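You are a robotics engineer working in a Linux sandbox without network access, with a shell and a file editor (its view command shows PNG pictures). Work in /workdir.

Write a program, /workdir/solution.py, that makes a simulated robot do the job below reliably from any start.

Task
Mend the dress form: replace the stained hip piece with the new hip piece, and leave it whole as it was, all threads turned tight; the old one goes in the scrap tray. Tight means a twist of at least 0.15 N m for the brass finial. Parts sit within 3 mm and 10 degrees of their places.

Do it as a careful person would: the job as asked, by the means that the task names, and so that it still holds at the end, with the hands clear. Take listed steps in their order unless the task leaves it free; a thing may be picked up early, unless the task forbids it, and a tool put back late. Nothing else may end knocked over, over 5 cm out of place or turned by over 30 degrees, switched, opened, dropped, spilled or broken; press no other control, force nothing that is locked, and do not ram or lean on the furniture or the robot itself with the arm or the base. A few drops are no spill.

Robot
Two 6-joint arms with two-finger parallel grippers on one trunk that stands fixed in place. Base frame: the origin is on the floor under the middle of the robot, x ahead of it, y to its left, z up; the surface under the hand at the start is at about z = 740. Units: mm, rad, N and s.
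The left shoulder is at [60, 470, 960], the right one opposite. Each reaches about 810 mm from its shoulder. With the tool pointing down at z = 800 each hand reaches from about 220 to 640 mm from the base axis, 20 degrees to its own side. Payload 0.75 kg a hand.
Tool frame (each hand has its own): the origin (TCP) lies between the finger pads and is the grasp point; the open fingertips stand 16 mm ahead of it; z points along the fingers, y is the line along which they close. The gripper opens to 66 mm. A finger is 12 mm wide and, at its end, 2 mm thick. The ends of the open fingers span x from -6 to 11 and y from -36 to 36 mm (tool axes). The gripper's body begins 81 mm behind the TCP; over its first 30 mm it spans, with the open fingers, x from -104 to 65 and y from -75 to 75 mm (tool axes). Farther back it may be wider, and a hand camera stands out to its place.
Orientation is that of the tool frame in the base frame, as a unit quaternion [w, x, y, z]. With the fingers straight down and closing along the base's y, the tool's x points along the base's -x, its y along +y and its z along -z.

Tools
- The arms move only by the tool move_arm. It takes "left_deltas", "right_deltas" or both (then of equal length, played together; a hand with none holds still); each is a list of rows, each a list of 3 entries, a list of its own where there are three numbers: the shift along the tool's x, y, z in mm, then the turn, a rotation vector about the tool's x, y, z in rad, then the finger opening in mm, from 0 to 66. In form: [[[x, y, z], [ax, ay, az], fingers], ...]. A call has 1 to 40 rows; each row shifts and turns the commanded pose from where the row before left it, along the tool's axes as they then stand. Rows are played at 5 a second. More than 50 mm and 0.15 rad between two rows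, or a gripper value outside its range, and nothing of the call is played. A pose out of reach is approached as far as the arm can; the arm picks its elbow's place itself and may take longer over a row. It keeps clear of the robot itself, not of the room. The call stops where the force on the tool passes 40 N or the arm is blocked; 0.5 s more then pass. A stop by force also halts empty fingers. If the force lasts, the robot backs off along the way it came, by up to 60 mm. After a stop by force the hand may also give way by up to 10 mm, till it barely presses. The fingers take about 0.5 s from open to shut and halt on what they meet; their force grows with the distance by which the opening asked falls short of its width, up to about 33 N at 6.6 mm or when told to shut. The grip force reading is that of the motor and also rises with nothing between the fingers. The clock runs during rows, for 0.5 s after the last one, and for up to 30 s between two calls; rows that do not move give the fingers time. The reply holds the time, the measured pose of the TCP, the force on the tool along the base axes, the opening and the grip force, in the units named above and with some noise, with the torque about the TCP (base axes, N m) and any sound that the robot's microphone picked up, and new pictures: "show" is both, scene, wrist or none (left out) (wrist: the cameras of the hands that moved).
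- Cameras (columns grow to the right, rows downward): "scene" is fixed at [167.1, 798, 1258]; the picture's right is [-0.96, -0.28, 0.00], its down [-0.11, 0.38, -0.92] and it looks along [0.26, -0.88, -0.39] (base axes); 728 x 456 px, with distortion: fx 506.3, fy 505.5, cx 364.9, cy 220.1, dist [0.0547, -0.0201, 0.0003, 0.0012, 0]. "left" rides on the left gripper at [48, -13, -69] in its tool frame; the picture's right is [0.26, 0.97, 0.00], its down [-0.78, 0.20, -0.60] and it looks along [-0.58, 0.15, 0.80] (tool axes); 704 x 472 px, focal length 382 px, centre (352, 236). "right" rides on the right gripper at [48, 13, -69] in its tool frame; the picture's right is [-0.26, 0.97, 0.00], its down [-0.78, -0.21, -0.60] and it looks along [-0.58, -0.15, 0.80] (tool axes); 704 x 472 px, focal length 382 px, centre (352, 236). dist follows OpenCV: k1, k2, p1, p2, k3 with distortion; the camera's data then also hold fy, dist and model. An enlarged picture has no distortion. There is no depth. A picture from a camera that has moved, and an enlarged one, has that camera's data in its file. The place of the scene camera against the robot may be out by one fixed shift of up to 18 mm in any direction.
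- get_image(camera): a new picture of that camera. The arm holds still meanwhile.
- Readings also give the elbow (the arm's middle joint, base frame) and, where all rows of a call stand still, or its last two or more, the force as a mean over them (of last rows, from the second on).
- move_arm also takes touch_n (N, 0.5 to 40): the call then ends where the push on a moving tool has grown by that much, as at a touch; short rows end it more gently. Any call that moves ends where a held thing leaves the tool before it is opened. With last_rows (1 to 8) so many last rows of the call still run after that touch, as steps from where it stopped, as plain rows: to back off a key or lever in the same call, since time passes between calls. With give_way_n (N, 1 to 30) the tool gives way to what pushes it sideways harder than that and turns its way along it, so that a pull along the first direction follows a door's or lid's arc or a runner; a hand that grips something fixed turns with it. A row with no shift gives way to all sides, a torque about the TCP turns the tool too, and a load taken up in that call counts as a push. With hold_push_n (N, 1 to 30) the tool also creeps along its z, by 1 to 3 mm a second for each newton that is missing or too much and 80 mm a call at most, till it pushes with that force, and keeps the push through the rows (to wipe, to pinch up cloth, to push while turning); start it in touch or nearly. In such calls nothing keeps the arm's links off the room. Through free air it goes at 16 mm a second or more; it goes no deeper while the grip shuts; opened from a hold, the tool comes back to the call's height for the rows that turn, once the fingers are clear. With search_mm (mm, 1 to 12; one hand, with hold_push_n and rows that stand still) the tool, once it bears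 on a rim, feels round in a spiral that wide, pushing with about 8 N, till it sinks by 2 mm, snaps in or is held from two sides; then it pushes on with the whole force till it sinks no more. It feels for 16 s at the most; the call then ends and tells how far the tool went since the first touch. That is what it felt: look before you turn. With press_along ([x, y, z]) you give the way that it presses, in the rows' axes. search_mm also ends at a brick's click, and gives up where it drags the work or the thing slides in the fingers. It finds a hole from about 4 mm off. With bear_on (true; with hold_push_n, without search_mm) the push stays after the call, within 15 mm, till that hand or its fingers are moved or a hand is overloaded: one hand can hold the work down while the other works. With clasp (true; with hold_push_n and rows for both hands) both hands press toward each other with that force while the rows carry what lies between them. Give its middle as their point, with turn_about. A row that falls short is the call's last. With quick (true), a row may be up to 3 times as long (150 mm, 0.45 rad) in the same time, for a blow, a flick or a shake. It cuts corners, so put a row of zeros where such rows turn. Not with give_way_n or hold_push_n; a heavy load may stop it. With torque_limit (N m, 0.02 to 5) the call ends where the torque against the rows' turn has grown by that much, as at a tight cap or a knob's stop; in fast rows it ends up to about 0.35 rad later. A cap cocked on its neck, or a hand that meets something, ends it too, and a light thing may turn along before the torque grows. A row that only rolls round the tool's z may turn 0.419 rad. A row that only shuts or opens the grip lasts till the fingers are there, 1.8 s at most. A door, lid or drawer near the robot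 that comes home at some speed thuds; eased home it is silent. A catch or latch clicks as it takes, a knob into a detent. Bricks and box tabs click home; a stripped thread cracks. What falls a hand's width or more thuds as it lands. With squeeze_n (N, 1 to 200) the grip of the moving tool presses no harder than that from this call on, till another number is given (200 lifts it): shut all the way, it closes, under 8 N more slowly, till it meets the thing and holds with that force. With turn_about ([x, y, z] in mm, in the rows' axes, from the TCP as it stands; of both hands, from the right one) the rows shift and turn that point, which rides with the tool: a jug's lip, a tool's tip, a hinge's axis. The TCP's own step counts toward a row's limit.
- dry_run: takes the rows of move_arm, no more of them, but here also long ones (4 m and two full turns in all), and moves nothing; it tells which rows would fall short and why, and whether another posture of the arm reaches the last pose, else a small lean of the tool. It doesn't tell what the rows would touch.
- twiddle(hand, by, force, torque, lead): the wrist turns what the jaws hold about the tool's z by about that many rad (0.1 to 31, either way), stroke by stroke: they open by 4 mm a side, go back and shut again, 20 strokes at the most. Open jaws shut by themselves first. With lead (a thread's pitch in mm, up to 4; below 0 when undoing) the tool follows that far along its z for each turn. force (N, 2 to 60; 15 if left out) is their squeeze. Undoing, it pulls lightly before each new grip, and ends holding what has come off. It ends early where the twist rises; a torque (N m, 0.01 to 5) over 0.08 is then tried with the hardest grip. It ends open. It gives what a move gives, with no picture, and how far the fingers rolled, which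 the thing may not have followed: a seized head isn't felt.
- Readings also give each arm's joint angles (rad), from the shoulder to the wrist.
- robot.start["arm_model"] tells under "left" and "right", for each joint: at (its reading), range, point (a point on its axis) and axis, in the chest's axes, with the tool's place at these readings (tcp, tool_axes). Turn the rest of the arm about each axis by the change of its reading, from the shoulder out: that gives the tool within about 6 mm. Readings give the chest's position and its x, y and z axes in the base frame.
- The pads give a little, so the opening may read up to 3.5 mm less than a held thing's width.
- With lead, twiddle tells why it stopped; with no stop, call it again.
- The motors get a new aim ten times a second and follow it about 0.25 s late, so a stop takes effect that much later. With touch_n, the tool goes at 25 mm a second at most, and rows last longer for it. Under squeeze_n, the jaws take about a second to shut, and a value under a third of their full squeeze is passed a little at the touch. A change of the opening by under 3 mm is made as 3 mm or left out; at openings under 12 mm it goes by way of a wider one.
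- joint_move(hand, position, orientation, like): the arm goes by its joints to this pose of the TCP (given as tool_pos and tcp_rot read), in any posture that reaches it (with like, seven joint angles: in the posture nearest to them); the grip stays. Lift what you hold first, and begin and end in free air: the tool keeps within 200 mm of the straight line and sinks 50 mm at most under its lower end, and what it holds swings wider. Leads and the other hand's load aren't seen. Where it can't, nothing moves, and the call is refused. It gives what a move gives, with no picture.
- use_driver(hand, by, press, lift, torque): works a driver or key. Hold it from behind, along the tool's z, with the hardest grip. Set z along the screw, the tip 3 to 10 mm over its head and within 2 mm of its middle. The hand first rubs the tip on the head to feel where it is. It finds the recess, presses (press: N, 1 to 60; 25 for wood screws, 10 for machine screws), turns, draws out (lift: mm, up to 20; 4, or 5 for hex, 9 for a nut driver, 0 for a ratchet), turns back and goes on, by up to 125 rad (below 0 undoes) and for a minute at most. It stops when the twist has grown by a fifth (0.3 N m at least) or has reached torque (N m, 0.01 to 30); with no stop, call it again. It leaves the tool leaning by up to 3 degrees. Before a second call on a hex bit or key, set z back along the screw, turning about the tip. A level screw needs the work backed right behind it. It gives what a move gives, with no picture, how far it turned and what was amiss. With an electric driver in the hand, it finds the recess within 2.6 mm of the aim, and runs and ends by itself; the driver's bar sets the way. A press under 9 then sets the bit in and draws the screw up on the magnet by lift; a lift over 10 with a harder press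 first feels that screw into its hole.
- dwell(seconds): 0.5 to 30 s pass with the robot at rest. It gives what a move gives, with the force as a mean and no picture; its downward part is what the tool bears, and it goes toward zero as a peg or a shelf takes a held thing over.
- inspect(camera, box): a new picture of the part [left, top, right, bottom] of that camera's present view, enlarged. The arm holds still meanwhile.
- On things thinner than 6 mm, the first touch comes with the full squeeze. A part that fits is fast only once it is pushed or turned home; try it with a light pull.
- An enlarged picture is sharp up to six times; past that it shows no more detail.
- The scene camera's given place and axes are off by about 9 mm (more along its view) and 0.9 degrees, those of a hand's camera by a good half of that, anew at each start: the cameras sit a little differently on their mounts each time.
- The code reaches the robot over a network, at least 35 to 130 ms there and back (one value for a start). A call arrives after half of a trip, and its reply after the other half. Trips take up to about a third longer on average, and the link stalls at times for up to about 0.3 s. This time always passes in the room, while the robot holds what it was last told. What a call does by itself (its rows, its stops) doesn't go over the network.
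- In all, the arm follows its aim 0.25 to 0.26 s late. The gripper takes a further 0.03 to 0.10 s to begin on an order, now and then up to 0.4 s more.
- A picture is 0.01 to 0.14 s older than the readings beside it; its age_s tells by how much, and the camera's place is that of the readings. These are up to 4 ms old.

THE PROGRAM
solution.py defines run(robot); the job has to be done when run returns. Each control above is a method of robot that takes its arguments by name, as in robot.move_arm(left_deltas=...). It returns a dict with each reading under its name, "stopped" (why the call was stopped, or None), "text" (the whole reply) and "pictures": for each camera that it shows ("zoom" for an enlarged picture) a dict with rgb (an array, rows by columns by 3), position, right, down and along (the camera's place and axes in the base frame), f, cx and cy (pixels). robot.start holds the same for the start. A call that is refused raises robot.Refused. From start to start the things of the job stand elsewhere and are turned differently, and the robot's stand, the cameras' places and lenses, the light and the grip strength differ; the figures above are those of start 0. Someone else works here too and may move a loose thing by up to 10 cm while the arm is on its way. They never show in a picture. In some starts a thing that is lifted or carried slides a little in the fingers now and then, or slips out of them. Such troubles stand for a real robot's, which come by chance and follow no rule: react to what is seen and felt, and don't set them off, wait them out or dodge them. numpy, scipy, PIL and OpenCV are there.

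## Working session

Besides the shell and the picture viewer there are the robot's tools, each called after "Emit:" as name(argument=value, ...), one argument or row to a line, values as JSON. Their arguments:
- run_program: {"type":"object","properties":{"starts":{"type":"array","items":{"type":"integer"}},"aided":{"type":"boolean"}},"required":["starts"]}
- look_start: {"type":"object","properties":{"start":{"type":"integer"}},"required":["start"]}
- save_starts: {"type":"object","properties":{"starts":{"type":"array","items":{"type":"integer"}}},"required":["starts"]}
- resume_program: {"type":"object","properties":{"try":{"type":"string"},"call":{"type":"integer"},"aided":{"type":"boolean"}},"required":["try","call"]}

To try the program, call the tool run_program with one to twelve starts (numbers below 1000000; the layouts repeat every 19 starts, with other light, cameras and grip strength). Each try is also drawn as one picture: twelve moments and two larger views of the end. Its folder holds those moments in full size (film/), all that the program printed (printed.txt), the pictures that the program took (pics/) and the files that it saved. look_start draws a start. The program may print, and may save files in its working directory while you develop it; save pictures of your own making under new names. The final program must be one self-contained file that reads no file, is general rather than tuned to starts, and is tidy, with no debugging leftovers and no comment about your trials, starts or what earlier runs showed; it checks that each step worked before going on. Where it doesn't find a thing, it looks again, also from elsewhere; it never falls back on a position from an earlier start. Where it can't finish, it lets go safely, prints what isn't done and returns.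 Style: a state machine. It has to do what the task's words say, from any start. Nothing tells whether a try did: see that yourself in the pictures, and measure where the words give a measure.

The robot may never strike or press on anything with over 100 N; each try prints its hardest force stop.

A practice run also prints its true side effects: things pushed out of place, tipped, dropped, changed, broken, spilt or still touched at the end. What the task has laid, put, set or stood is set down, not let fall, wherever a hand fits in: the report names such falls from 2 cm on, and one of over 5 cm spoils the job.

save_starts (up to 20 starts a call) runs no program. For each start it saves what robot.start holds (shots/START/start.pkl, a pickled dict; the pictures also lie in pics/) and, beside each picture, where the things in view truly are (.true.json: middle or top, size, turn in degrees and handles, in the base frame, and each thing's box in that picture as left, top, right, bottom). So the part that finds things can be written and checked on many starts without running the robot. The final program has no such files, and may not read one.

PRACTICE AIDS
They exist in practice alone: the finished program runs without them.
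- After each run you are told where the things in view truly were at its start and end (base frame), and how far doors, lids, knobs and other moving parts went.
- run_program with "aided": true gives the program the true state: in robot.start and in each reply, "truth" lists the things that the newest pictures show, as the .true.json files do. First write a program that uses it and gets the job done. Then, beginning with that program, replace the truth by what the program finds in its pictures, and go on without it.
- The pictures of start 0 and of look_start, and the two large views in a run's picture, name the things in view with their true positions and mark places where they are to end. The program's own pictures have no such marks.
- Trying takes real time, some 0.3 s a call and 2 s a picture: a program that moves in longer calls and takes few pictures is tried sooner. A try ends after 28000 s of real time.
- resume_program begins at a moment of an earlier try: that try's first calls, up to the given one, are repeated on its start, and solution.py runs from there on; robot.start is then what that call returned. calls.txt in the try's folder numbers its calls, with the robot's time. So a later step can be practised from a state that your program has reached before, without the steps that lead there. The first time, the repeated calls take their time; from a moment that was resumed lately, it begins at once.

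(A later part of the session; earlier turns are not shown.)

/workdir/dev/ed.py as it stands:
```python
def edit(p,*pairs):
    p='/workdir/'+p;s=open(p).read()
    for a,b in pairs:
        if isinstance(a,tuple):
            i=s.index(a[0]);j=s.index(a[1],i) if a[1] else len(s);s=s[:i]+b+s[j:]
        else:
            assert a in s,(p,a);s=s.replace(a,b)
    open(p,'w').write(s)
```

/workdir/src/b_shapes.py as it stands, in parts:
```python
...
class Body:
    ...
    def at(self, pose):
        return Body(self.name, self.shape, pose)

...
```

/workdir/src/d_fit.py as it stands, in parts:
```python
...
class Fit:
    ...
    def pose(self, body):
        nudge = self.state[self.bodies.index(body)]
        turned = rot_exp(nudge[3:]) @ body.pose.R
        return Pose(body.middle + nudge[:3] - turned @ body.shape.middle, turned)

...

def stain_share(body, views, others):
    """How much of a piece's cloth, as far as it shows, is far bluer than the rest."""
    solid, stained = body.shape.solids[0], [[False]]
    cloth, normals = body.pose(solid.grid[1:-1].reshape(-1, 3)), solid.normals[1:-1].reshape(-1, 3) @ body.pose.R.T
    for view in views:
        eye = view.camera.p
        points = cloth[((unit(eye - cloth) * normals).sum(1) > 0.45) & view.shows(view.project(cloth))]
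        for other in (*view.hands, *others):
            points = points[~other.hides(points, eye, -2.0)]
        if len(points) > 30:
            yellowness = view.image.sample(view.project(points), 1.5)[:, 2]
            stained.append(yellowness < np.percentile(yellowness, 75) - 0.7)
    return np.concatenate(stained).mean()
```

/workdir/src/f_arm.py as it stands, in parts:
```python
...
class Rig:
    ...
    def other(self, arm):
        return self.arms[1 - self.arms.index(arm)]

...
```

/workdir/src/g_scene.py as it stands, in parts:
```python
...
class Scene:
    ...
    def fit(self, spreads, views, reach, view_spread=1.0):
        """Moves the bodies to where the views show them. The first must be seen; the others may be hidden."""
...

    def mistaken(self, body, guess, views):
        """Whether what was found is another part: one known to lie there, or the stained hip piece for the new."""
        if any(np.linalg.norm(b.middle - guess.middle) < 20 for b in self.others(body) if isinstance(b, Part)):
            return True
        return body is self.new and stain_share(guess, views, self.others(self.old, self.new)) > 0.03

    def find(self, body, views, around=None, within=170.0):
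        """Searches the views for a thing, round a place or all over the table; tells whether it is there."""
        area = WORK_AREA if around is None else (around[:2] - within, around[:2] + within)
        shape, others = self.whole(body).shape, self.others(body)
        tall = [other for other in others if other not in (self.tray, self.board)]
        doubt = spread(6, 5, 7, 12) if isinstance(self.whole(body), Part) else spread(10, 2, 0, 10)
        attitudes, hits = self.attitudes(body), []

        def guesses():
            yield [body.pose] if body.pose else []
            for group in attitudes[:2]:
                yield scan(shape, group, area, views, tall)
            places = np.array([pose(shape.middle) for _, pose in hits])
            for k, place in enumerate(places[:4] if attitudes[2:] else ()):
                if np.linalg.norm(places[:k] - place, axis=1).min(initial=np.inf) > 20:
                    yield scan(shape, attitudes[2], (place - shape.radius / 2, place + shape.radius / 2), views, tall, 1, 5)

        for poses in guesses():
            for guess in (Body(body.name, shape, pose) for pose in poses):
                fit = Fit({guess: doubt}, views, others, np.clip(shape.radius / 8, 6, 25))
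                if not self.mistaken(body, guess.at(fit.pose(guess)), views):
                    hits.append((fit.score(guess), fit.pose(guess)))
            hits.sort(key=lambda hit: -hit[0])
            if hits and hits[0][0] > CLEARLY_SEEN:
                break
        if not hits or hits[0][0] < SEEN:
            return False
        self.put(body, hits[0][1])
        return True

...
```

```bash
cd /workdir/dev && python3 - <<'P'
from ed import edit
edit('src/g_scene.py',(('    def mistaken(self','    def find(self, body, views'),''),
('''                if not self.mistaken(body, guess.at(fit.pose(guess)), views):
''','''                if all(np.linalg.norm(fit.pose(guess)(shape.middle) - place) > 20 for place in taken):
'''),
('''        attitudes, hits = self.attitudes(body), []
''','''        taken = [other.middle for other in others if isinstance(other, Part)]
        attitudes, hits = self.attitudes(body), []
'''))
edit('src/d_fit.py',(('\n\ndef stain_share',None),''))
P
tail -c 300 ../src/d_fit.py; grep -n "normals\|\.grid" ../src/*.py | grep -v "self.normals" | head; cat ../src/b_shapes.py
```

```text
best = total.max(0)
    peaks = np.argwhere((best == ndimage.maximum_filter(best, 7)) & (best > 0.6 * best.max()))
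    peaks = sorted(map(tuple, peaks), key=lambda peak: -best[peak])[:places]
    return [attitudes[k].shifted(grid[i, j]) for i, j in peaks for k in np.argsort(-total[:, i, j])[:each]]
../src/b_shapes.py:5:def span_inside(normals, offsets, start, way):
../src/b_shapes.py:7:    rate = way @ normals.T
../src/b_shapes.py:8:    t = (offsets - start @ normals.T) / np.where(np.abs(rate) < 1e-9, 1e-9, rate)
../src/b_shapes.py:55:        self.grid = self.surface(levels, turn)
../src/b_shapes.py:57:                                     self.surface(levels + 0.01, turn) - self.grid))
../src/b_shapes.py:58:        self.corners = self.grid[:, ::5].reshape(-1, 3)
../src/b_shapes.py:59:        self.bounds = box(*zip(self.grid.min((0, 1)), self.grid.max((0, 1))))
../src/b_shapes.py:65:        lid = [self.grid[-1] * [scale, scale, 1.0] for scale in np.linspace(0, 0.8, 5)]
../src/b_shapes.py:66:        return thinned(np.concatenate([*self.grid[::-1], *lid]), 5.0)
../src/b_shapes.py:93:        enter, leave = span_inside(self.bounds.normals, self.bounds.offsets, points, eye - points)


# ------------------------------------------------------------------ shapes

def span_inside(normals, offsets, start, way):
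    """The part of each segment start + t * way (t from 0 to 1) that lies behind all planes."""
    rate = way @ normals.T
    t = (offsets - start @ normals.T) / np.where(np.abs(rate) < 1e-9, 1e-9, rate)
    entering = rate <= -1e-9
    return np.where(entering, t, 0.0).max(1).clip(min=0.0), np.where(entering, 1.0, t).min(1).clip(max=1.0)


class Hull:
    """A convex solid round its corners."""

    def __init__(self, corners):
        self.corners = np.array(corners, float)
        hull = ConvexHull(self.corners)
        planes = np.unique(hull.equations.round(6), axis=0)
        self.normals, self.offsets, self.faces = planes[:, :3], -planes[:, 3], self.corners[hull.simplices]

    def skin(self):
        shares = np.array([(i, j, 30 - i - j) for i in range(31) for j in range(31 - i)]) / 30
        cell = max(10.0, np.ptp(self.corners, axis=0).max() / 20)
        return np.r_[self.corners, thinned((shares @ self.faces).reshape(-1, 3), cell)]

    def distance(self, points):
        return (self.normals @ points.T - self.offsets[:, None]).max(0)

    def hides(self, points, eye, slack):
        enter, leave = span_inside(self.normals, self.offsets - slack, points, eye - points)
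        return enter < leave

    def outline(self, eye):
        return np.zeros((0, 7))


def box(xs, ys, zs):
    return Hull(list(itertools.product(xs, ys, zs)))


class Loft:
    """An upright solid with oval sections.

    Its rows hold height, half length (x), half width (y) and the chest's swell towards -y.
    Rows of two make it round.
    """

    def __init__(self, rows, squareness=2.0, step=2.5, chest=(0.0, 1.0)):
        self.rows = np.array([(*row, row[1], 0.0) if len(row) == 2 else (*row, 0.0)[:4] for row in rows], float)
        self.squareness, self.step, self.chest = squareness, step, chest
        levels = np.concatenate([np.linspace(a[0] + 0.02, b[0] - 0.02, int(np.linalg.norm(b - a) / step) + 2)
                                 for a, b in zip(self.rows, self.rows[1:])])[:, None]
        turn = np.linspace(0, 2 * np.pi, 61)
        self.grid = self.surface(levels, turn)
        self.normals = unit(np.cross(self.surface(levels, turn + 0.01) - self.surface(levels, turn - 0.01),
                                     self.surface(levels + 0.01, turn) - self.grid))
        self.corners = self.grid[:, ::5].reshape(-1, 3)
        self.bounds = box(*zip(self.grid.min((0, 1)), self.grid.max((0, 1))))

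    def raised(self, dz):
        return Loft(self.rows + [dz, 0, 0, 0], self.squareness, self.step, self.chest)

    def skin(self):
        lid = [self.grid[-1] * [scale, scale, 1.0] for scale in np.linspace(0, 0.8, 5)]
        return thinned(np.concatenate([*self.grid[::-1], *lid]), 5.0)

    def column(self, k, z):
        return np.interp(z, self.rows[:, 0], self.rows[:, k])

    def half_width(self, x, y, z):
        if not self.rows[:, 3].any():
            return self.column(2, z)
        middle, spread = self.chest
        swell = np.exp(-((x - middle) / spread) ** 2) + np.exp(-((x + middle) / spread) ** 2)
        return self.column(2, z) + (y < 0) * self.column(3, z) * swell

    def surface(self, z, turn):
        c, s = np.cos(turn), np.sin(turn)
        scale = (np.abs(c) ** self.squareness + np.abs(s) ** self.squareness) ** (-1 / self.squareness)
        x = self.column(1, z) * c * scale
        return np.stack(np.broadcast_arrays(x, self.half_width(x, s, z) * s * scale, z), -1)

    def distance(self, points):
        x, y, z = np.moveaxis(points, -1, 0)
        n = self.squareness
        size = (np.abs(x / self.column(1, z)) ** n + np.abs(y / self.half_width(x, y, z)) ** n + 1e-9) ** (1 / n)
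        radial = (np.hypot(x, y) + 1e-3) * (1 - 1 / size)
        axial = np.maximum(self.rows[0, 0] - z, z - self.rows[-1, 0])
        return np.where((radial > 0) & (axial > 0), np.hypot(radial, axial), np.maximum(radial, axial))

    def hides(self, points, eye, slack):
        enter, leave = span_inside(self.bounds.normals, self.bounds.offsets, points, eye - points)
        hidden = enter < leave
        t = np.linspace(enter[hidden], leave[hidden], 26)[1:-1, :, None]
        hidden[hidden] = (self.distance(points[hidden] + t * (eye - points[hidden])) < -slack).any(0)
        return hidden

    def outline(self, eye):
        """Marks along the silhouette."""
        facing = ((eye - self.grid) * self.normals).sum(-1)
        both = np.concatenate([self.grid, self.normals], -1)
        found = []
        for f, v in ((facing, both), (facing.T[::2], both.transpose(1, 0, 2)[::2])):
            i, j = np.nonzero(f[:, :-1] * f[:, 1:] < 0)
            found.append(v[i, j] + (f[i, j] / (f[i, j] - f[i, j + 1]))[:, None] * (v[i, j + 1] - v[i, j]))
        found = thinned(np.concatenate(found), self.step)
        return np.c_[found[:, :3], unit(np.cross(found[:, 3:], eye - found[:, :3])), np.zeros(len(found))]

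    def rim(self, z, scale=1.0):
        return curve(self.surface(z, np.linspace(0, 2 * np.pi, 121)) * [scale, scale, 1.0], self.step)

    def seam(self, turn):
        return curve(self.surface(self.rows[:, 0], turn) + 0.15 * rot_z(turn)[:, 0], self.step, width=0.8)


def curve(corners, step, width=0.0):
    """Marks along a polyline: place, tangent and, for a dark line instead of an edge, its width."""
    corners = np.array(corners, float)
    length = np.r_[0, np.cumsum(np.linalg.norm(np.diff(corners, axis=0), axis=1))]
    count = max(int(length[-1] / step), 1)
    at = (np.arange(count) + 0.5) * length[-1] / count
    before, after = (np.transpose([np.interp(at + d, length, c) for c in corners.T]) for d in (-0.2, 0.2))
    return np.c_[(before + after) / 2, unit(after - before), np.full(count, width)]


def oblong(half_x, half_y, z, step, corner=0.6):
    """Marks along a level rectangle, short of its corners."""
    a, b = half_x - corner, half_y - corner
    return np.concatenate([curve([(s * x0, s * y0, z), (s * x1, s * y1, z)], step) for s in (1, -1)
                           for x0, y0, x1, y1 in ((-a, half_y, a, half_y), (half_x, -b, half_x, b))])


def circle(radius, z, step):
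    return curve(rot_z(np.linspace(0, 2 * np.pi, 121)) @ [radius, 0.0, z], step)


class Shape:
    """Solids and the edges and lines that show on them; it looks the same after a turn by period."""

    def __init__(self, solids, marks=(), period=2 * np.pi):
        self.solids, self.period = solids, period
        self.marks = np.concatenate([np.zeros((0, 7)), *marks])
        self.corners = np.concatenate([s.corners for s in solids])
        self.middle = (self.corners.min(0) + self.corners.max(0)) / 2
        self.radius = np.linalg.norm(self.corners - self.middle, axis=1).max()
        self.height = self.corners[:, 2].max()

    def skin(self):
        """Points all over the surface."""
        return np.concatenate([s.skin() for s in self.solids])

    def distance(self, points):
        return np.min([s.distance(points) for s in self.solids], axis=0)

    def hides(self, points, eye, slack):
        return np.any([s.hides(points, eye, slack) for s in self.solids], axis=0)

    def contour(self, eye):
        """The marks that show from there."""
        marks = np.concatenate([self.marks, *(s.outline(eye) for s in self.solids)])
        return marks[~self.hides(marks[:, :3], eye, 0.35)]

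    @functools.lru_cache(maxsize=None)
    def sketch(self, towards):
        """A few of the marks that show from afar in that direction."""
        marks = self.contour(self.middle + 400 * unit(np.array(towards)))
        return marks[np.linspace(0, len(marks) - 1, 48).astype(int)].astype(np.float32)

    def resting(self, R, z):
        """The pose with these axes that has the middle over the origin and the lowest point at z."""
        return Pose([*-(R @ self.middle)[:2], z - (self.corners @ R[2]).min()], R)


class Body:
    """A shape at a place."""

    def __init__(self, name, shape, pose=None):
        self.name, self.shape, self.pose = name, shape, pose

    def at(self, pose):
        return Body(self.name, self.shape, pose)

    @property
    def middle(self):
        return self.pose(self.shape.middle)

    @property
    def corners(self):
        return self.pose(self.shape.corners)

    def distance(self, points):
        return self.shape.distance(self.pose.inv()(points))

    def hides(self, points, eye, slack=0.0):
        sight = points - eye
        along = np.clip(sight @ (self.middle - eye) / np.maximum((sight ** 2).sum(1), 1e-9), 0, 1)
        near = np.linalg.norm(eye + along[:, None] * sight - self.middle, axis=1) < self.shape.radius - slack
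        if near.any():
            inverse = self.pose.inv()
            near[near] = self.shape.hides(inverse(points[near]), inverse(eye), slack)
        return near


@functools.lru_cache(maxsize=None)
def hand_shape(opening, with_camera=False):
    """The gripper in tool axes."""
    fingers = [Hull([(x, side * (opening / 2 + y), z) for z, xs, ys in (
        (15.5, (-2, 9), (0, 2)), (-48, (-27, 25), (5.5, 29)), (-75, (-21, 21), (7, 29))) for x in xs for y in ys])
        for side in (1, -1)]
    body = [box((-21, 28), (-78, 78), (-104, -72)), box((-38, 28), (-32, 32), (-230, -104)),
            box((-116, -38), (-24, 24), (-141, -95))]
    return Shape(fingers + body + [box((28, 67), (-25, 25), (-104, -76))] * with_camera)


# ------------------------------------------------------------ the things

SLOT, SLOT_MOUTH = (6.4, 3.4), (8.4, 5.4)
POST_TOP, STUD_TOP = 206.5, 221.0


def seams(loft):
    return [loft.seam(turn) for turn in (0, 1.02, np.pi - 1.02, np.pi, np.pi + 1.02, -1.02)]


def hip_shape():
    body = Loft([(0, 40.1, 27.5), (6, 40.6, 28.05), (12, 40.9, 28.3), (20, 40.2, 28.0), (30, 38.3, 26.65),
                 (40, 34.45, 24.1), (50, 31.0, 21.9), (62, 27.5, 20.0)], 2.26, 3.0)
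    return Shape([body], [body.rim(0), body.rim(62), *seams(body), oblong(*SLOT, 62, 1.5),
                          oblong(*SLOT_MOUTH, 0, 2.5)], np.pi)


def bust_shape():
    body = Loft([(0, 28.0, 20.6), (10, 29.6, 20.4, 0.45), (20, 31.6, 21.0, 2.3), (28, 33.4, 21.5, 6.6),
                 (35, 35.0, 21.7, 9.8), (42, 35.95, 21.6, 8.9), (52, 37.5, 20.7, 4.7), (62.3, 40.6, 18.2, 0.9),
                 (66.9, 39.8, 16.9), (70.4, 36.6, 15.7), (76.4, 24.35, 13.9), (81, 16.55, 13.0), (84.9, 13.8, 12.8),
                 (88, 13.2, 13.0)], 2.26, 3.0, (13.6, 12.1))
    belt = Loft([(0.57, 28.2, 20.5), (5.0, 29.0, 21.0)], 2.26, 3.0)
    return Shape([body, belt], [belt.rim(0.57), belt.rim(5.0), body.rim(88), *seams(body), oblong(*SLOT, 88, 1.5),
                                oblong(*SLOT_MOUTH, 0, 2.5)])


def ring_shape():
    body = Loft([(0, 14.4), (1.25, 15.45), (8.2, 15.35), (10, 14.1)], step=1.6)
    return Shape([body], [body.rim(0), body.rim(10), circle(7.45, 0, 1.3), circle(7.45, 10, 1.3)], 0.0)


def finial_shape():
    body = Loft([(0, 11.05), (1.75, 10.9), (4.7, 6.3), (8, 5.8), (12.3, 12.1), (21.4, 12.3), (25, 11.7),
                 (29.5, 7.5), (32, 1.9)], step=1.3)
    return Shape([body], [*(body.rim(z) for z in (0, 1.75, 4.7, 8)), circle(3.2, 0, 1.3)], 0.0)


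def stand_shape():
    base = Loft([(0, 55.6), (14.5, 55.8), (15.3, 54.6), (21.5, 20), (28.3, 6)], step=4.0)
    stem, collar = Loft([(28.3, 5.8), (43.7, 5.8)]), Loft([(43.7, 17.8), (48, 17.8)])
    post = Loft([(48, 5.85, 2.9), (POST_TOP, 5.85, 2.9)], 12, 3.0)
    stud = Loft([(POST_TOP, 2.8), (219.6, 2.8), (STUD_TOP, 2.0)], step=1.0)
    return Shape([base, stem, collar, post, stud], [base.rim(0), base.rim(14.5), collar.rim(43.7), collar.rim(48),
                                                    oblong(5.85, 2.9, POST_TOP, 1.2), stud.rim(STUD_TOP)])


def tray_shape():
    sides = ((-85, -82), (82, 85))
    walls = [box(s, (-85, 85), (0, 35)) for s in sides] + [box((-85, 85), s, (0, 35)) for s in sides]
    return Shape([box((-85, 85), (-85, 85), (0, 4)), *walls],
                 [oblong(85, 85, 35, 6.0, 14), oblong(82, 82, 4, 6.0, 14), oblong(85, 85, 0, 6.0, 14)], np.pi / 2)


def board_shape():
    return Shape([box((-75, 75), (-80, 80), (0, 12))], [oblong(75, 80, 12, 6.0), oblong(67, 72, 12, 6.0)], np.pi)


def table_shape():
    return Shape([box((-381, 381), (-610, 610), (-20, 0))], [oblong(381, 610, 0, 10.0)], np.pi)


def leaflet_shape():
    face = np.array([(-210, -96, 3), (210, -96, 3), (210, 53, 263), (-210, 53, 263)])
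    return Shape([Hull(np.r_[face, face + [0, 3, -2]])], [curve(face[[k, k - 1]], 10.0) for k in range(4)])


@functools.lru_cache(maxsize=None)
def stacked(*layers):
    """One shape made of (shape, height) layers."""
    return Shape([solid.raised(z) for shape, z in layers for solid in shape.solids],
                 [shape.marks + z * np.eye(7)[2] for shape, z in layers])
```

```bash
cd /workdir && cat src/c_calib.py src/e_plan.py src/f_arm.py
```

```text
# ------------------------------------------------- pictures and calibration

class Image:
    """The pixels of a picture."""

    LOG = np.log(np.arange(256, dtype=np.float32) + 16)
    MIX = np.array([[0.3, 0.5, 0.2], [1.5, -1.5, 0.0], [0.75, 0.75, -1.5]])

    def __init__(self, rgb):
        self.rgb = np.ascontiguousarray(rgb, np.uint8)

    def tones(self, blur):
        """Log brightness and two colour differences, blurred by about so many pixels."""
        return self._tones(int(np.log2(max(blur, 1.0)) * 2))

    @functools.lru_cache(maxsize=10)
    def _tones(self, level):
        return cv2.GaussianBlur(cv2.transform(cv2.LUT(self.rgb, self.LOG), self.MIX), (0, 0), 0.5 * 2 ** (level / 2))

    def sample(self, uv, blur):
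        flat = uv.reshape(-1, uv.shape[-2], 2).astype(np.float32)
        values = cv2.remap(self.tones(blur), flat, None, cv2.INTER_LINEAR, borderMode=cv2.BORDER_REPLICATE)
        return values.reshape(*uv.shape[:-1], 3)


class View:
    """One picture of the first arm's camera, with the joint readings that belong to it."""

    def __init__(self, picture, arms):
        self.arms = [(arm.chain, arm.q, round(arm.opening)) for arm in arms]
        self.chain, self.q, _ = self.arms[0]
        self.image = Image(picture["rgb"])
        self.f = float(picture["f"])
        self.centre = np.array([picture["cx"], picture["cy"]], float) - 0.5
        self.size = np.array(self.image.rgb.shape[1::-1])
        self.update()

    def update(self):
        self.camera = self.chain.camera_pose(self.q)
        self.hands = [Body("hand", hand_shape(opening, chain is not self.chain), chain.true_pose(q))
                      for chain, q, opening in self.arms]

    def nudged(self, nudge):
        view = copy.copy(self)
        view.camera = self.camera.nudged(nudge)
        return view

    def project(self, points):
        x = (np.asarray(points, float) - self.camera.p) @ self.camera.R
        return self.f * x[..., :2] / np.maximum(x[..., 2:], 1.0) + self.centre

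    def depth(self, points):
        return (np.asarray(points, float) - self.camera.p) @ self.camera.R[:, 2]

    def rays(self, uv):
        x = (np.asarray(uv, float) - self.centre) / self.f
        return unit(np.concatenate([x, np.ones_like(x[..., :1])], -1) @ self.camera.R.T)

    def on_level(self, uv, z):
        """Where the rays of these pixels meet the level z."""
        d = self.rays(uv)
        return self.camera.p + d * (z - self.camera.p[2]) / np.minimum(d[..., 2:], -1e-3)

    def shows(self, uv, margin=0):
        return ((uv >= margin) & (uv <= self.size - 1 - margin)).all(-1)


class Calibration:
    """Bundle adjustment that finds the faults of both arms from the still surroundings."""

    PIXEL_NOISE = 0.35
    POSE_NOISE = np.array([0.15] * 3 + [0.0003] * 3)

    def __init__(self, chains):
        self.chains, self.views, self.features = list(chains), [], []
        self.sift = cv2.SIFT_create(2500, contrastThreshold=0.008, enable_precise_upscale=True)
        self.candidates = {}

    def add(self, view):
        grey = cv2.GaussianBlur(cv2.cvtColor(view.image.rgb, cv2.COLOR_RGB2GRAY), (0, 0), 0.7)
        keys, descriptors = self.sift.detectAndCompute(grey, None)
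        if len(keys) < 30:
            return
        descriptors = np.sqrt(descriptors / np.maximum(descriptors.sum(1, keepdims=True), 1e-6))
        pixels = np.array([k.pt for k in keys])
        for i, (earlier_pixels, earlier) in enumerate(self.features):
            alike = earlier @ descriptors.T
            best = alike.argmax(1)
            gaps = np.sqrt(np.maximum(2 - 2 * np.partition(alike, -2, axis=1)[:, -2:], 1e-9))
            ratio = gaps[:, 1] / gaps[:, 0]
            moved = np.linalg.norm(pixels[best] - earlier_pixels, axis=1) > 3
            own = np.flatnonzero((ratio < 0.85) & moved & (alike.argmax(0)[best] == np.arange(len(best))))
            self.candidates[i, len(self.views)] = own, best[own], ratio[own]
        self.views.append(view)
        self.features.append((pixels, descriptors))

    def solve(self, gates):
        """Narrows the gate (px) for matches step by step; returns the fewest sightings that an arm's faults rest on."""
        for gate in gates:
            counts = self._adjust(*self._tracks(gate), widest=min(gate, 30.0))
        return min(counts)

    @staticmethod
    def _slopes(pose_of, chain, q):
        here = pose_of(q)
        return np.transpose([here.to(pose_of(q, chain.faults + step)) * 1e3
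                             for step in np.diag(FAULT_SPREAD) * 1e-3])

    def _pair(self, i, j, gate):
        """The matches of two views that agree with their geometry."""
        a, b, ratio = self.candidates[i, j]
        first, second = self.views[i], self.views[j]
        ray_a, ray_b = first.rays(self.features[i][0][a]), second.rays(self.features[j][0][b])
        base = unit(second.camera.p - first.camera.p)
        miss = first.f * np.abs((unit(np.cross(base, ray_a)) * ray_b).sum(1))
        keep = (miss < gate) & (ray_a @ base > ray_b @ base - 0.01) & (ratio < (0.75 if gate > 20 else 0.85))
        return (a[keep], b[keep]) if keep.sum() >= 8 else ((), ())

    def _tracks(self, gate):
        """Sightings of points seen more than once: view number, point number, pixel."""
        counts = [len(uv) for uv, _ in self.features]
        first = np.r_[0, np.cumsum(counts)]
        links = np.array([(first[i] + a, first[j] + b) for i, j in self.candidates
                          for a, b in zip(*self._pair(i, j, gate))], int).reshape(-1, 2)
        graph = sparse.coo_matrix((np.ones(len(links)), links.T), shape=(first[-1],) * 2)
        label = sparse.csgraph.connected_components(graph, directed=False)[1]
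        view = np.repeat(np.arange(len(counts)), counts)
        length = np.bincount(label)
        distinct = np.bincount(np.unique(label * len(counts) + view) // len(counts))
        keep = ((length > 1) & (length == distinct))[label]
        pixels = np.concatenate([uv for uv, _ in self.features])
        return view[keep], np.unique(label[keep], return_inverse=True)[1], pixels[keep]

    def _triangulate(self, view, point, uv):
        rays = np.zeros((len(uv), 3))
        for i, v in enumerate(self.views):
            rays[view == i] = v.rays(uv[view == i])
        eyes = np.array([v.camera.p for v in self.views])[view]
        across = 1.0005 * np.eye(3) - rays[:, :, None] * rays[:, None, :]
        A, b = np.zeros((point.max() + 1, 3, 3)), np.zeros((point.max() + 1, 3, 1))
        np.add.at(A, point, across)
        np.add.at(b, point, across @ (eyes + 600 * rays)[..., None])
        return np.linalg.solve(A, b)[..., 0]

    def _adjust(self, view, point, uv, widest):
        if len(view) < 50:
            return [0] * len(self.chains)
        views, n = self.views, len(FAULT_SPREAD)
        shared = n * len(self.chains)
        X = self._triangulate(view, point, uv)
        state = np.r_[np.concatenate([c.faults / FAULT_SPREAD for c in self.chains]), np.zeros(6 * len(views))]
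        f, centre = views[0].f, views[0].centre

        def spread_out(blocks, index, count):
            width = blocks.shape[2]
            return sparse.bsr_matrix((blocks, index, np.arange(len(index) + 1)),
                                     shape=(2 * len(index), width * count)).tocsr()

        for step in range(12):
            lever = np.c_[np.zeros((6 * len(views), shared)), np.diag(np.tile(self.POSE_NOISE, len(views)))]
            for i, v in enumerate(views):
                k = n * self.chains.index(v.chain)
                lever[6 * i:6 * i + 6, k:k + n] = self._slopes(v.chain.camera_pose, v.chain, v.q)
            cameras = [v.camera.nudged(d * self.POSE_NOISE) for v, d in zip(views, state[shared:].reshape(-1, 6))]
            R = np.array([c.R for c in cameras])[view]
            sight = X[point] - np.array([c.p for c in cameras])[view]
            x = np.einsum("nji,nj->ni", R, sight)
            z = np.maximum(x[:, 2:], 40.0)
            error = f * x[:, :2] / z + centre - uv
            miss = np.linalg.norm(error, axis=1)
            weight = (x[:, 2] > 40) / np.hypot(1, miss / max(0.6, widest * 0.75 ** step)) / self.PIXEL_NOISE
            lens = np.concatenate([np.tile(np.eye(2), (len(x), 1, 1)), -(x[:, :2] / z)[..., None]], 2)
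            by_point = (f * weight[:, None] / z)[..., None] * lens @ R.transpose(0, 2, 1)
            by_camera = np.concatenate([-by_point, by_point @ cross_matrices(sight)], 2)
            Jc, Jx = spread_out(by_camera, view, len(views)), spread_out(by_point, point, len(X))
            Hx = np.tile(1e-5 * np.eye(3), (len(X), 1, 1))
            np.add.at(Hx, point, by_point.transpose(0, 2, 1) @ by_point)
            Hx_inv = sparse.bsr_matrix((np.linalg.inv(Hx), np.arange(len(X)), np.arange(len(X) + 1))).tocsr()
            e, W = (error * weight[:, None]).ravel(), Jc.T @ Jx
            H = lever.T @ (Jc.T @ Jc - W @ Hx_inv @ W.T).toarray() @ lever + np.eye(len(state))
            change = -np.linalg.solve(H, lever.T @ (Jc.T @ e - W @ (Hx_inv @ (Jx.T @ e))) + state)
            X -= (Hx_inv @ (Jx.T @ e + W.T @ (lever @ change))).reshape(-1, 3)
            state += change
            for k, chain in enumerate(self.chains):
                chain.faults = state[k * n:k * n + n] * FAULT_SPREAD
            for v in views:
                v.update()
        owner = np.array([self.chains.index(v.chain) for v in views])[view]
        return [int(np.count_nonzero((miss < 1.0) & (owner == k))) for k in range(len(self.chains))]


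# ------------------------------------------------------- clearance and paths

BENCH = box((-400, 175), (-900, 900), (0, 835))
LINK_RADIUS, PEDESTAL_RADIUS = 42.0, 85.0
JOINT_LEVERS = np.array([450.0, 450.0, 400.0, 130.0, 220.0, 110.0])


def padded(points, pad):
    return np.c_[points, np.full(len(points), pad)]


def pedestal_and_upper_arm(chain, q):
    return np.r_[padded(np.linspace(chain.shoulder - 110 * UP, chain.shoulder - 30 * UP, 3), PEDESTAL_RADIUS),
                 padded(np.linspace(chain.shoulder, chain.links(q)[0], 10), LINK_RADIUS)]


def arm_points(chain, q, opening):
    """An arm as an obstacle."""
    elbow, wrist, _, _ = chain.links(q + chain.faults[:6])
    return np.r_[pedestal_and_upper_arm(chain, q + chain.faults[:6]), padded(np.linspace(elbow, wrist, 12), LINK_RADIUS),
                 padded(chain.true_pose(q)(thinned(hand_shape(round(opening), True).skin, 18.0)), 10.0)]


class Space:
    """What an arm has to keep clear of: the table, the robot's bench and points that are padded to balls."""

    FAR, MARGIN, ALTITUDE = 60.0, 25.0, 105.0  # on its way the hand stays that high, over any loose part
    HOUSING_MARGIN = 4.0
    FINGER_LEEWAY = 5.0  # the fingertips may come that much nearer to the table

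    def __init__(self, chain, floor, balls):
        self.chain, self.floor = chain, floor
        self.points, self.pads = balls[:, :3], balls[:, 3]

    def clearance(self, q, opening, load=None):
        """The least gap round the arm, and round a load whose pose is given in tool axes."""
        tool, hand = self.chain.true_pose(q), hand_shape(round(opening), True)
        elbow, wrist, _, _ = self.chain.links(q + self.chain.faults[:6])
        own = pedestal_and_upper_arm(self.chain, q)
        points = tool.inv()(np.r_[self.points, own[:, :3]])
        near = np.linalg.norm(points - hand.middle, axis=1) < hand.radius + 2 * self.FAR
        points, pads = points[near], np.r_[self.pads, own[:, 3]][near]
        gaps = [self.FAR, BENCH.distance(np.linspace(elbow, wrist, 6)).min() - LINK_RADIUS,
                (from_segment(self.points, elbow, wrist) - self.pads).min(initial=np.inf) - LINK_RADIUS]
        for k, solid in enumerate(hand.solids):
            margin, leeway = (0.0, self.FINGER_LEEWAY) if k < 2 else (self.HOUSING_MARGIN, 0.0)
            gaps += [self._above_ground(tool(solid.corners)) + leeway - margin,
                     (solid.distance(points) - pads).min(initial=np.inf) - margin]
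        if load:
            near = np.linalg.norm(points - load.middle, axis=1) < load.shape.radius + 2 * self.FAR
            gaps += [self._above_ground((tool @ load.pose)(load.shape.corners)),
                     (load.distance(points[near]) - pads[near]).min(initial=np.inf)]
        return min(gaps)

    def _above_ground(self, corners):
        return min(corners[:, 2].min() - self.floor, BENCH.distance(corners).min())

    def blocks(self, eye, target):
        return (from_segment(self.points, eye, target) < self.pads + 4).any()

    def route(self, start, goal, opening, load=None):
        """Joint waypoints that lead freely from start to goal, if need be narrowly; None where none are found."""
        return self._route(start, goal, opening, load, 1.0) or self._route(start, goal, opening, load, 0.4)

    def _route(self, start, goal, opening, load, care):
        def room(q):
            tool = self.chain.true_pose(q)
            corners = [tool(hand_shape(round(opening), True).corners)] + ([tool(load.corners)] if load else [])
            return np.array([self.clearance(q, opening, load), min(c[:, 2].min() for c in corners) - TABLE_Z])

        def free(q):
            near_ends = [gaps + care ** 2 * np.array([0.12, 0.2]) * travel(q, end) for end, gaps in ends]
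            return (room(q) >= np.min([(care * self.MARGIN, self.ALTITUDE), *near_ends], axis=0)).all()

        @functools.lru_cache(maxsize=None)
        def joined(i, j):
            steps = np.linspace(nodes[i], nodes[j], int(travel(nodes[i], nodes[j]) / 25 / care) + 3)[1:-1]
            return all(free(q) for k in (2, 0, 3, 1) for q in steps[k::4])

        nodes = [start, goal]
        ends = [(end, room(end) - 2.0) for end in nodes]
        for more in self._detours(start, goal):
            nodes += [q for q in more if within_limits(q) and free(q)]
            costs = np.array([[travel(a, b) + 60 for b in nodes] for a in nodes])
            for _ in range(60):
                before = sparse.csgraph.dijkstra(costs, indices=1, return_predecessors=True)[1]
                if before[0] < 0:
                    break
                way = [0]
                while way[-1] != 1:
                    way.append(before[way[-1]])
                blocked = next((leg for leg in zip(way, way[1:]) if not joined(*sorted(leg))), None)
                if blocked is None:
                    return [nodes[i] for i in way[1:]]
                costs[blocked] = costs[blocked[::-1]] = 0
        return None

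    def _detours(self, start, goal):
        """Batches of waypoints, from the obvious to the random."""
        yield []
        chain, dice = self.chain, np.random.default_rng(0)
        ends = [(chain.true_pose(q), q) for q in (start, goal)]
        yield [chain.joints_for([pose.backed(back).raised(rise)], chain.bend(q))[0] for pose, q in ends
               for back, rise in ((0, 50), (50, 0), (0, 130), (70, 110), (0, 240), (90, 260))]
        for _ in range(3):
            yield [start + share * (goal - start) + dice.normal([0, -0.7, -0.25, 0, 0, 0], 0.85) * scatter
                   for share, scatter in [(0, 0.2), (1, 0.2)] * 4 + [(dice.random(), 0.42) for _ in range(16)]]


def travel(a, b):
    """About how far the hand goes between two sets of joint angles, in mm."""
    return np.linalg.norm((b - a) * JOINT_LEVERS)


def between(a, b, step):
    """Poses on the straight line after a up to b, about so many mm apart."""
    way = a.to(b)
    count = int(max(np.linalg.norm(way[:3]), 150 * np.linalg.norm(way[3:])) / step) + 1
    steps = np.outer(np.arange(1, count + 1) / count, way)
    return [Pose(p, R) for p, R in zip(a.p + steps[:, :3], rot_exp(steps[:, 3:]) @ a.R)]


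def trace(chain, poses, start, margin=0.02):
    """Joint path through poses that lie close together; None where there is none."""
    path = chain.joints_for(poses, chain.bend(start))
    smooth = (np.abs(np.diff([start, *path], axis=0)) < 0.8).all()
    return list(path) if smooth and within_limits(path, margin).all() else None


def eased(a, b, chain, pace=1.0):
    """Steps from a to b in joint space that start and end gently."""
    _, _, p, R = chain.links(np.linspace(a, b, 9))
    shift = np.linalg.norm(np.diff(p, axis=0), axis=1).max() / 40
    turn = np.linalg.norm(rot_log(R[1:] @ R[:-1].transpose(0, 2, 1)), axis=1).max() / 0.13
    count = int(max(8 * shift, 8 * turn, np.abs(b - a).max() / 0.25) / pace) + 1
    speeds = np.r_[0.5, np.ones(count - 1), 0.45, 0.15] if count > 1 else np.array([0.75, 0.25])
    return list(a + np.outer(np.cumsum(speeds) / speeds.sum(), b - a))


# ------------------------------------------------------------------- arms

class Trouble(Exception):
    """A step did not work out."""


class OutOfReach(Trouble):
    """The robot could not follow the rows."""


OPEN = 66.0
STILL = ([0.0, 0.0, 0.0], [0.0, 0.0, 0.0])
JOINT_SETS = np.array(list(itertools.product((False, True), repeat=6)))


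class Arm:
    """Moves one arm by its joints, making up for sag and friction.

    The robot keeps a commanded pose that can't be read. It is reckoned as the pose of the
    joint angles `command`, moved by `drift`; a Kalman filter finds the drift and the friction.
    """

    JITTER, POSE_JITTER = 0.002, np.array([0.5, 0.5, 1.0, 0.003, 0.003, 0.003])

    def __init__(self, rig, hand):
        self.rig, self.hand = rig, hand
        self.chain = Chain(hand, rig.robot.start)
        self.jaws = OPEN
        self.held, self.carry = None, Pose()
        self.friction = np.ones(6)
        self.doubt = np.diag([0.0] * 6 + [0.25 ** 2] * 6)
        self.read(rig.robot.start)
        self.forget_command()

    @property
    def tool(self):
        return self.chain.true_pose(self.q)

    @property
    def load(self):
        """What the hand holds, in tool axes."""
        return self.held and self.held.at(self.carry)

    def hold(self, body):
        """From now on the body rides with the tool, as it lies now."""
        self.held, self.carry = body, self.tool.inv() @ body.pose

    def read(self, reply):
        chain, hand = self.chain, self.hand
        coarse = np.delete(reply[hand + "_joint angles"], 2) * chain.signs
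        picture = reply["pictures"].get(hand)
        if picture:
            R = nearest_rotation(np.transpose([picture[k] for k in ("right", "down", "along")])) @ chain.mount.R.T
        else:
            R = Rotation.from_quat(np.roll(reply[hand + "_tcp_rot"], -1)).as_matrix()
        noise = np.array([0.1] * 3 + [0.0003 if picture else 0.0007] * 3)
        J = chain.jacobian(coarse) / noise[:, None]
        miss = chain.read_pose(coarse).to(Pose(reply[hand + "_tool_pos"], R)) / noise
        self.q = coarse + np.linalg.solve(J.T @ J + np.eye(6) / 0.0007 ** 2, J.T @ miss)
        self.opening = reply[hand + "_opening"]
        self.twist = self.tool.R[:, 2] @ reply[hand + "_wrist_torque"]
        if self.held:
            self.held.pose = self.tool @ self.carry

    def forget_command(self):
        self.command, self.drift = self.q - self.chain.sag(self.q), Pose()
        self.doubt[:6] = self.doubt[:, :6] = 0.0
        self.add_doubt(5 * self.POSE_JITTER)

    def add_doubt(self, at_tool):
        to_origin = lever(-self.tool.p)
        self.doubt[:6, :6] += (to_origin * at_tool ** 2) @ to_origin.T

    def learn(self, wanted, sense, distance):
        """Corrects drift and friction by where the joints came to rest after a move through free air."""
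        J, trail = self.chain.jacobian(wanted), self.chain.stiction(wanted)
        miss = J @ (self.q - wanted)
        self.add_doubt((0.08 + distance / 2000) * self.POSE_JITTER + 0.05 * np.abs(miss))
        slope = np.c_[lever(self.tool.p), -J * sense * trail]
        noise = np.diag(self.POSE_JITTER ** 2) + (J * (self.JITTER ** 2 + ((1 - np.abs(sense)) * trail) ** 2)) @ J.T
        gain = self.doubt @ slope.T @ np.linalg.inv(slope @ self.doubt @ slope.T + noise)
        change = gain @ miss
        self.doubt -= gain @ slope @ self.doubt
        self.drift = Pose().nudged(change[:6]) @ self.drift
        self.friction = np.clip(self.friction + change[6:], 0.3, 2.5)

    def aim_for(self, q, sense=0.0, push=np.zeros(3)):
        """The command that brings the joints to q, each in its sense, and lets the tool push with a force."""
        strain = 1e-3 * JOINT_GIVE * (push @ self.chain.jacobian(q)[:3])
        return q - self.chain.sag(q) + strain + sense * self.friction * self.chain.stiction(q)

    def rows(self, aims):
        rows = []
        for goal in aims:
            for count in range(int(np.abs(goal - self.command).max() / 0.4) + 1, 60):
                poses = [self.chain.read_pose(q) for q in np.linspace(self.command, goal, count + 1)]
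                poses[0] = self.drift @ poses[0]
                steps = [(a.R.T @ (b.p - a.p), rot_log(a.R.T @ b.R)) for a, b in zip(poses, poses[1:])]
                if all(np.linalg.norm(shift) < 48 and np.linalg.norm(turn) < 0.145 for shift, turn in steps):
                    break
            rows += [[shift.round(4).tolist(), turn.round(6).tolist(), self.jaws] for shift, turn in steps]
            self.command, self.drift = goal, Pose()
        return rows

    def play(self, rows, show=False, **options):
        for first in range(0, len(rows), 40):
            reply = self.rig.robot.move_arm(show="wrist" if show and first + 40 >= len(rows) else "none",
                                            **{self.hand + "_deltas": rows[first:first + 40]}, **options)
            self.rig.note(reply)
            short = any("out of reach" in key for key in reply)
            if reply["stopped"] or short:
                for arm in self.rig.arms:
                    arm.forget_command()
                if reply["stopped"]:
                    raise Trouble(f"the {self.hand} arm {reply['stopped']}")
                raise OutOfReach(f"the {self.hand} arm fell short of its aim")

    def follow(self, path, free=True, relax=True, show=False, push=np.zeros(3)):
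        """Goes along a joint path; relaxed at its end, the joints don't creep on."""
        senses = np.clip(np.diff([self.q, *path], axis=0) * len(path) / 0.004, -1, 1)
        last_stretch = path[-1] - (self.q if len(path) < 4 else path[-4])
        distance = sum(travel(a, b) for a, b in zip([self.q, *path], path))
        aims = [self.aim_for(q, sense, push) for q, sense in zip(path, senses)]
        self.play(self.rows(aims + [aims[-1], self.aim_for(path[-1], 0.0, push)] * relax), show)
        if np.abs(self.q - path[-1]).max() > 0.25:
            self.forget_command()
        elif free:
            self.learn(path[-1], senses[-1] * (np.abs(last_stretch) > 0.003), distance)

    def line(self, goal, step):
        """Joint path along a straight line of the tool."""
        path = trace(self.chain, between(self.tool, goal, step), self.q)
        if path is None:
            raise Trouble(f"the {self.hand} arm can't follow its line")
        return path

    def glide(self, goal, step=6.0, **options):
        self.follow(self.line(goal, step), **options)

    def correction(self, goal, focus, weights):
        """Joint angles nearer to a pose, with as few joints moved as is worth their jitter."""
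        tool = self.tool
        J = self.chain.jacobian(self.q)
        J[:3] += np.cross(J[3:].T, tool.R @ focus).T
        J = J * weights[:, None]
        miss = np.r_[goal(focus) - tool(focus), tool.to(goal)[3:]] * weights
        steps = np.linalg.solve((J.T @ J) * JOINT_SETS[:, :, None] * JOINT_SETS[:, None] + 25 * np.eye(6),
                                ((miss @ J) * JOINT_SETS)[..., None])[..., 0]
        jitter = JOINT_SETS @ (J ** 2).sum(0) * self.JITTER ** 2
        return self.q + steps[np.argmin(((steps @ J.T - miss) ** 2).sum(1) + jitter)], np.linalg.norm(miss)

    def settle(self, goal, within=0.8, focus=np.zeros(3), weights=np.array([1, 1, 1, 22, 22, 22.0]), tries=5):
        """Creeps onto a pose in free air, judged at a point of the tool; returns the miss that is left."""
        for _ in range(tries):
            q, miss = self.correction(goal, focus, weights)
            if miss < within or np.array_equal(q, self.q):
                return miss
            self.nudge(q)
        return self.correction(goal, focus, weights)[1]

    def nudge(self, q, free=True, steps=1):
        start, sense = self.q, np.sign(q - self.q)
        aims = [self.aim_for(on_way, sense) for on_way in np.linspace(start, q, steps + 1)[1:]]
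        self.play(self.rows(aims + [aims[-1], self.aim_for(q)]))
        if free:
            self.learn(q, sense, travel(start, q))

    def relax(self):
        """Stops pressing on whatever the tool has met."""
        self.play(self.rows([self.aim_for(self.q)]))

    def set_jaws(self, opening, **options):
        self.jaws = float(opening)
        self.play([[*STILL, self.jaws]], **options)

    def look(self):
        if self.hand not in self.rig.reply["pictures"]:
            self.play([[*STILL, self.jaws]], show=True)
        return View(self.rig.reply["pictures"][self.hand], [self, self.rig.other(self)])

    def close_up(self, points):
        """A picture that is enlarged round these points."""
        plain = self.rig.robot.start["pictures"][self.hand]
        size = np.array(plain["rgb"].shape[1::-1], float)
        x = self.chain.camera_pose(self.q).inv()(points).reshape(-1, 3)
        uv = np.clip(plain["f"] * x[:, :2] / np.maximum(x[:, 2:], 1.0) + size / 2, 0, size)
        half = size / 2 * np.clip((np.ptp(uv, axis=0) / size).max(), 1 / 6, 0.98)
        middle = np.clip((uv.min(0) + uv.max(0)) / 2, half, size - half)
        edges = [int(round(edge)) for edge in np.r_[middle - half, middle + half]]
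        picture = self.rig.robot.inspect(camera=self.hand, box=edges)["pictures"]["zoom"]
        return View(picture, [self, self.rig.other(self)])


class Rig:
    """Both arms and the link to the robot."""

    def __init__(self, robot):
        self.robot, self.reply = robot, robot.start
        self.arms = [Arm(self, hand) for hand in HANDS]

    def other(self, arm):
        return self.arms[1 - self.arms.index(arm)]

    def note(self, reply):
        self.reply = reply
        for arm in self.arms:
            arm.read(reply)
```

```bash
cd /workdir && ls runs/036_start13/pics | sed -n '1,400p' | grep json | awk -F_ '$1>=195 && $1<=215' | tr '\n' ' '; echo; sed -n '195,212p' runs/036_start13/calls.txt; grep -n "==\|!!\|DROP" runs/036_start11/log.txt | tail -22;  grep "   T" runs/036_start11/log.txt | tail -1
```

```text
196_zoom.json 200_zoom.json 204_zoom.json 207_zoom.json 210_zoom.json 
195 520.5 s move_arm
196 523.5 s move_arm
197 524.5 s move_arm
198 526.0 s dwell
199 528.5 s move_arm
200 529.3 s move_arm
201 530.3 s move_arm
202 532.0 s move_arm
203 535.6 s move_arm
204 541.1 s move_arm
205 544.3 s move_arm
206 546.8 s move_arm
207 556.7 s move_arm
208 559.9 s move_arm
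209 567.4 s move_arm
210 571.4 s move_arm
211 574.2 s move_arm
212 579.4 s move_arm
202: 489.6 == put call 193 neck ring
205: 496.8 DROP neck ring [ 529.8 -186.   888.7] yaw-120 tilt10.9
208: 501.8 !! Trouble('forced drop')
209: 501.8 == recover call 197 
231: 531.3 == decide call 208 
233: 531.3 == take call 208 bust piece
245: 549.4 == put call 217 bust piece
255: 566.9 == decide call 225 
257: 566.9 == take call 225 stained hip piece
269: 592.7 == put call 233 stained hip piece
281: 615.0 == decide call 244 
283: 615.0 == take call 244 new hip piece
298: 641.5 == put call 256 new hip piece
319: 702.4 == decide call 279 
321: 702.4 == take call 279 bust piece
336: 725.2 == put call 290 bust piece
339: 732.8 DROP bust piece [ 493.1 -121.3  922.9] yaw137 tilt24.9
342: 737.8 !! Trouble('forced drop')
343: 737.8 == recover call 295 
479:1102.6 !! Hopeless('the bust piece is nowhere to be seen')
480:1102.6 == recover call 356 
616:1467.3 !! Hopeless('the bust piece is nowhere to be seen')
1102.6    T dress form sta [399.0, 25.0, 851.0] -131.0 0; new hip piece [399.0, 25.0, 819.0] -132.0 0; bust piece [543.0, -142.0, 768.0] -153.0 87; brass finial [292.0, 115.0, 756.0] 141.0 0; stained hip pi [431.0, -207.0, 775.0] -154.0 0; spare part boa [411.0, 393.0, 746.0] -107.0 0; oak neck ring [601.0, -127.0, 745.0] 138.0 180; scrap tray [443.0, -202.0, 757.0] -65.0 0; pink foam inse [724.0, 490.0, 567.0] -90.0 0; thread stand b [535.0, 350.0, 397.0] -90.0 0
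```

```bash
cd /workdir && for r in 036_start13 036_start11; do echo $r; ls runs/$r/pics | grep json | grep -v zoom | tr '\n' ' ' | sed 's/.json//g' | cut -c1-900; echo; done; grep "   T" runs/036_start13/log.txt | sed -n '12,14p'; ls runs/036_start11/*.pkl
```

```text
036_start13
000_left 000_right 000_scene 002_left 004_left 006_left 007_left 009_left 011_left 012_left 014_left 017_right 018_right 020_right 021_right 023_right 025_right 026_right 028_right 031_left 032_left 034_left 035_left 038_right 040_right 041_right 043_right 044_right 237_right 238_right 240_right 241_right 243_left 244_left 245_left 247_left 248_left 249_left 250_left 251_left 253_right 254_right 256_right 257_right 258_right 259_right 260_right 261_right 264_left 265_left 266_left 267_left 268_left 269_left 270_left 271_left 274_right 275_right 276_right 277_right 278_right 279_right 281_right 282_right 284_left 285_left 286_left 287_left 288_left 290_left 297_left 298_left 299_left 300_left 301_left 303_left 344_left 360_left 361_left 362_left 363_left 364_left 365_left 366_left 368_left 369_left 370_left 371_left 372_left 374_right 375_right 376_right 377_right 378_right 379_right 380_

036_start11
000_left 000_right 000_scene 002_left 004_left 006_left 007_left 009_left 011_left 012_left 014_left 017_right 018_right 020_right 021_right 023_right 025_right 026_right 028_right 031_left 032_left 034_left 035_left 039_right 040_right 042_right 043_right 044_right 234_right 236_right 237_right 238_right 239_right 241_right 272_left 298_right 302_right 317_right 340_right 341_right 342_right 343_right 345_left 346_left 348_left 349_left 350_left 351_left 352_left 353_left 355_right 356_right 357_right 359_right 360_right 361_right 362_right 363_right 366_left 367_left 368_left 369_left 370_left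 371_left 372_left 373_left 376_right 377_right 378_right 379_right 380_right 381_right 383_right 384_right 386_left 387_left 388_left 389_left 390_left 392_left 393_left 394_left 396_right 397_right 398_right 399_right 400_right 402_right 403_right 404_right 405_right 406_right 407_right 408_righ

 490.8    T dress form sta [304.0, 55.0, 851.0] -41.0 0; new hip piece [320.0, 382.0, 777.0] -164.0 12; bust piece [281.0, -111.0, 784.0] -23.0 0; oak neck ring [544.0, 271.0, 745.0] -11.0 0; brass finial [472.0, 118.0, 756.0] 171.0 0; stained hip pi [304.0, 55.0, 819.0] -41.0 0; spare part boa [313.0, 278.0, 746.0] -110.0 0; scrap tray [394.0, -291.0, 757.0] -91.0 0
 510.9    T dress form sta [304.0, 55.0, 851.0] -40.0 0; new hip piece [320.0, 382.0, 777.0] -164.0 12; bust piece [281.0, -111.0, 784.0] -23.0 0; oak neck ring [544.0, 271.0, 745.0] -11.0 0; brass finial [472.0, 118.0, 756.0] 171.0 0; stained hip pi [305.0, 55.0, 1017.0] -41.0 0; spare part boa [313.0, 278.0, 746.0] -110.0 0; scrap tray [394.0, -291.0, 757.0] -91.0 0
 528.5    T dress form sta [304.0, 55.0, 851.0] -40.0 0; new hip piece [320.0, 382.0, 777.0] -164.0 12; bust piece [281.0, -113.0, 784.0] -28.0 0; oak neck ring [544.0, 271.0, 745.0] -11.0 0; brass finial [472.0, 118.0, 756.0] 171.0 0; stained hip pi [345.0, -140.0, 774.0] -171.0 106; spare part boa [313.0, 278.0, 746.0] -110.0 0; scrap tray [394.0, -291.0, 757.0] -91.0 0
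runs/036_start11/s172.pkl
runs/036_start11/s184.pkl
runs/036_start11/s193.pkl
runs/036_start11/s197.pkl
runs/036_start11/s208.pkl
runs/036_start11/s217.pkl
runs/036_start11/s225.pkl
runs/036_start11/s233.pkl
runs/036_start11/s244.pkl
runs/036_start11/s256.pkl
runs/036_start11/s279.pkl
runs/036_start11/s28.pkl
runs/036_start11/s290.pkl
runs/036_start11/s295.pkl
runs/036_start11/s356.pkl
runs/036_start11/servo.pkl
```

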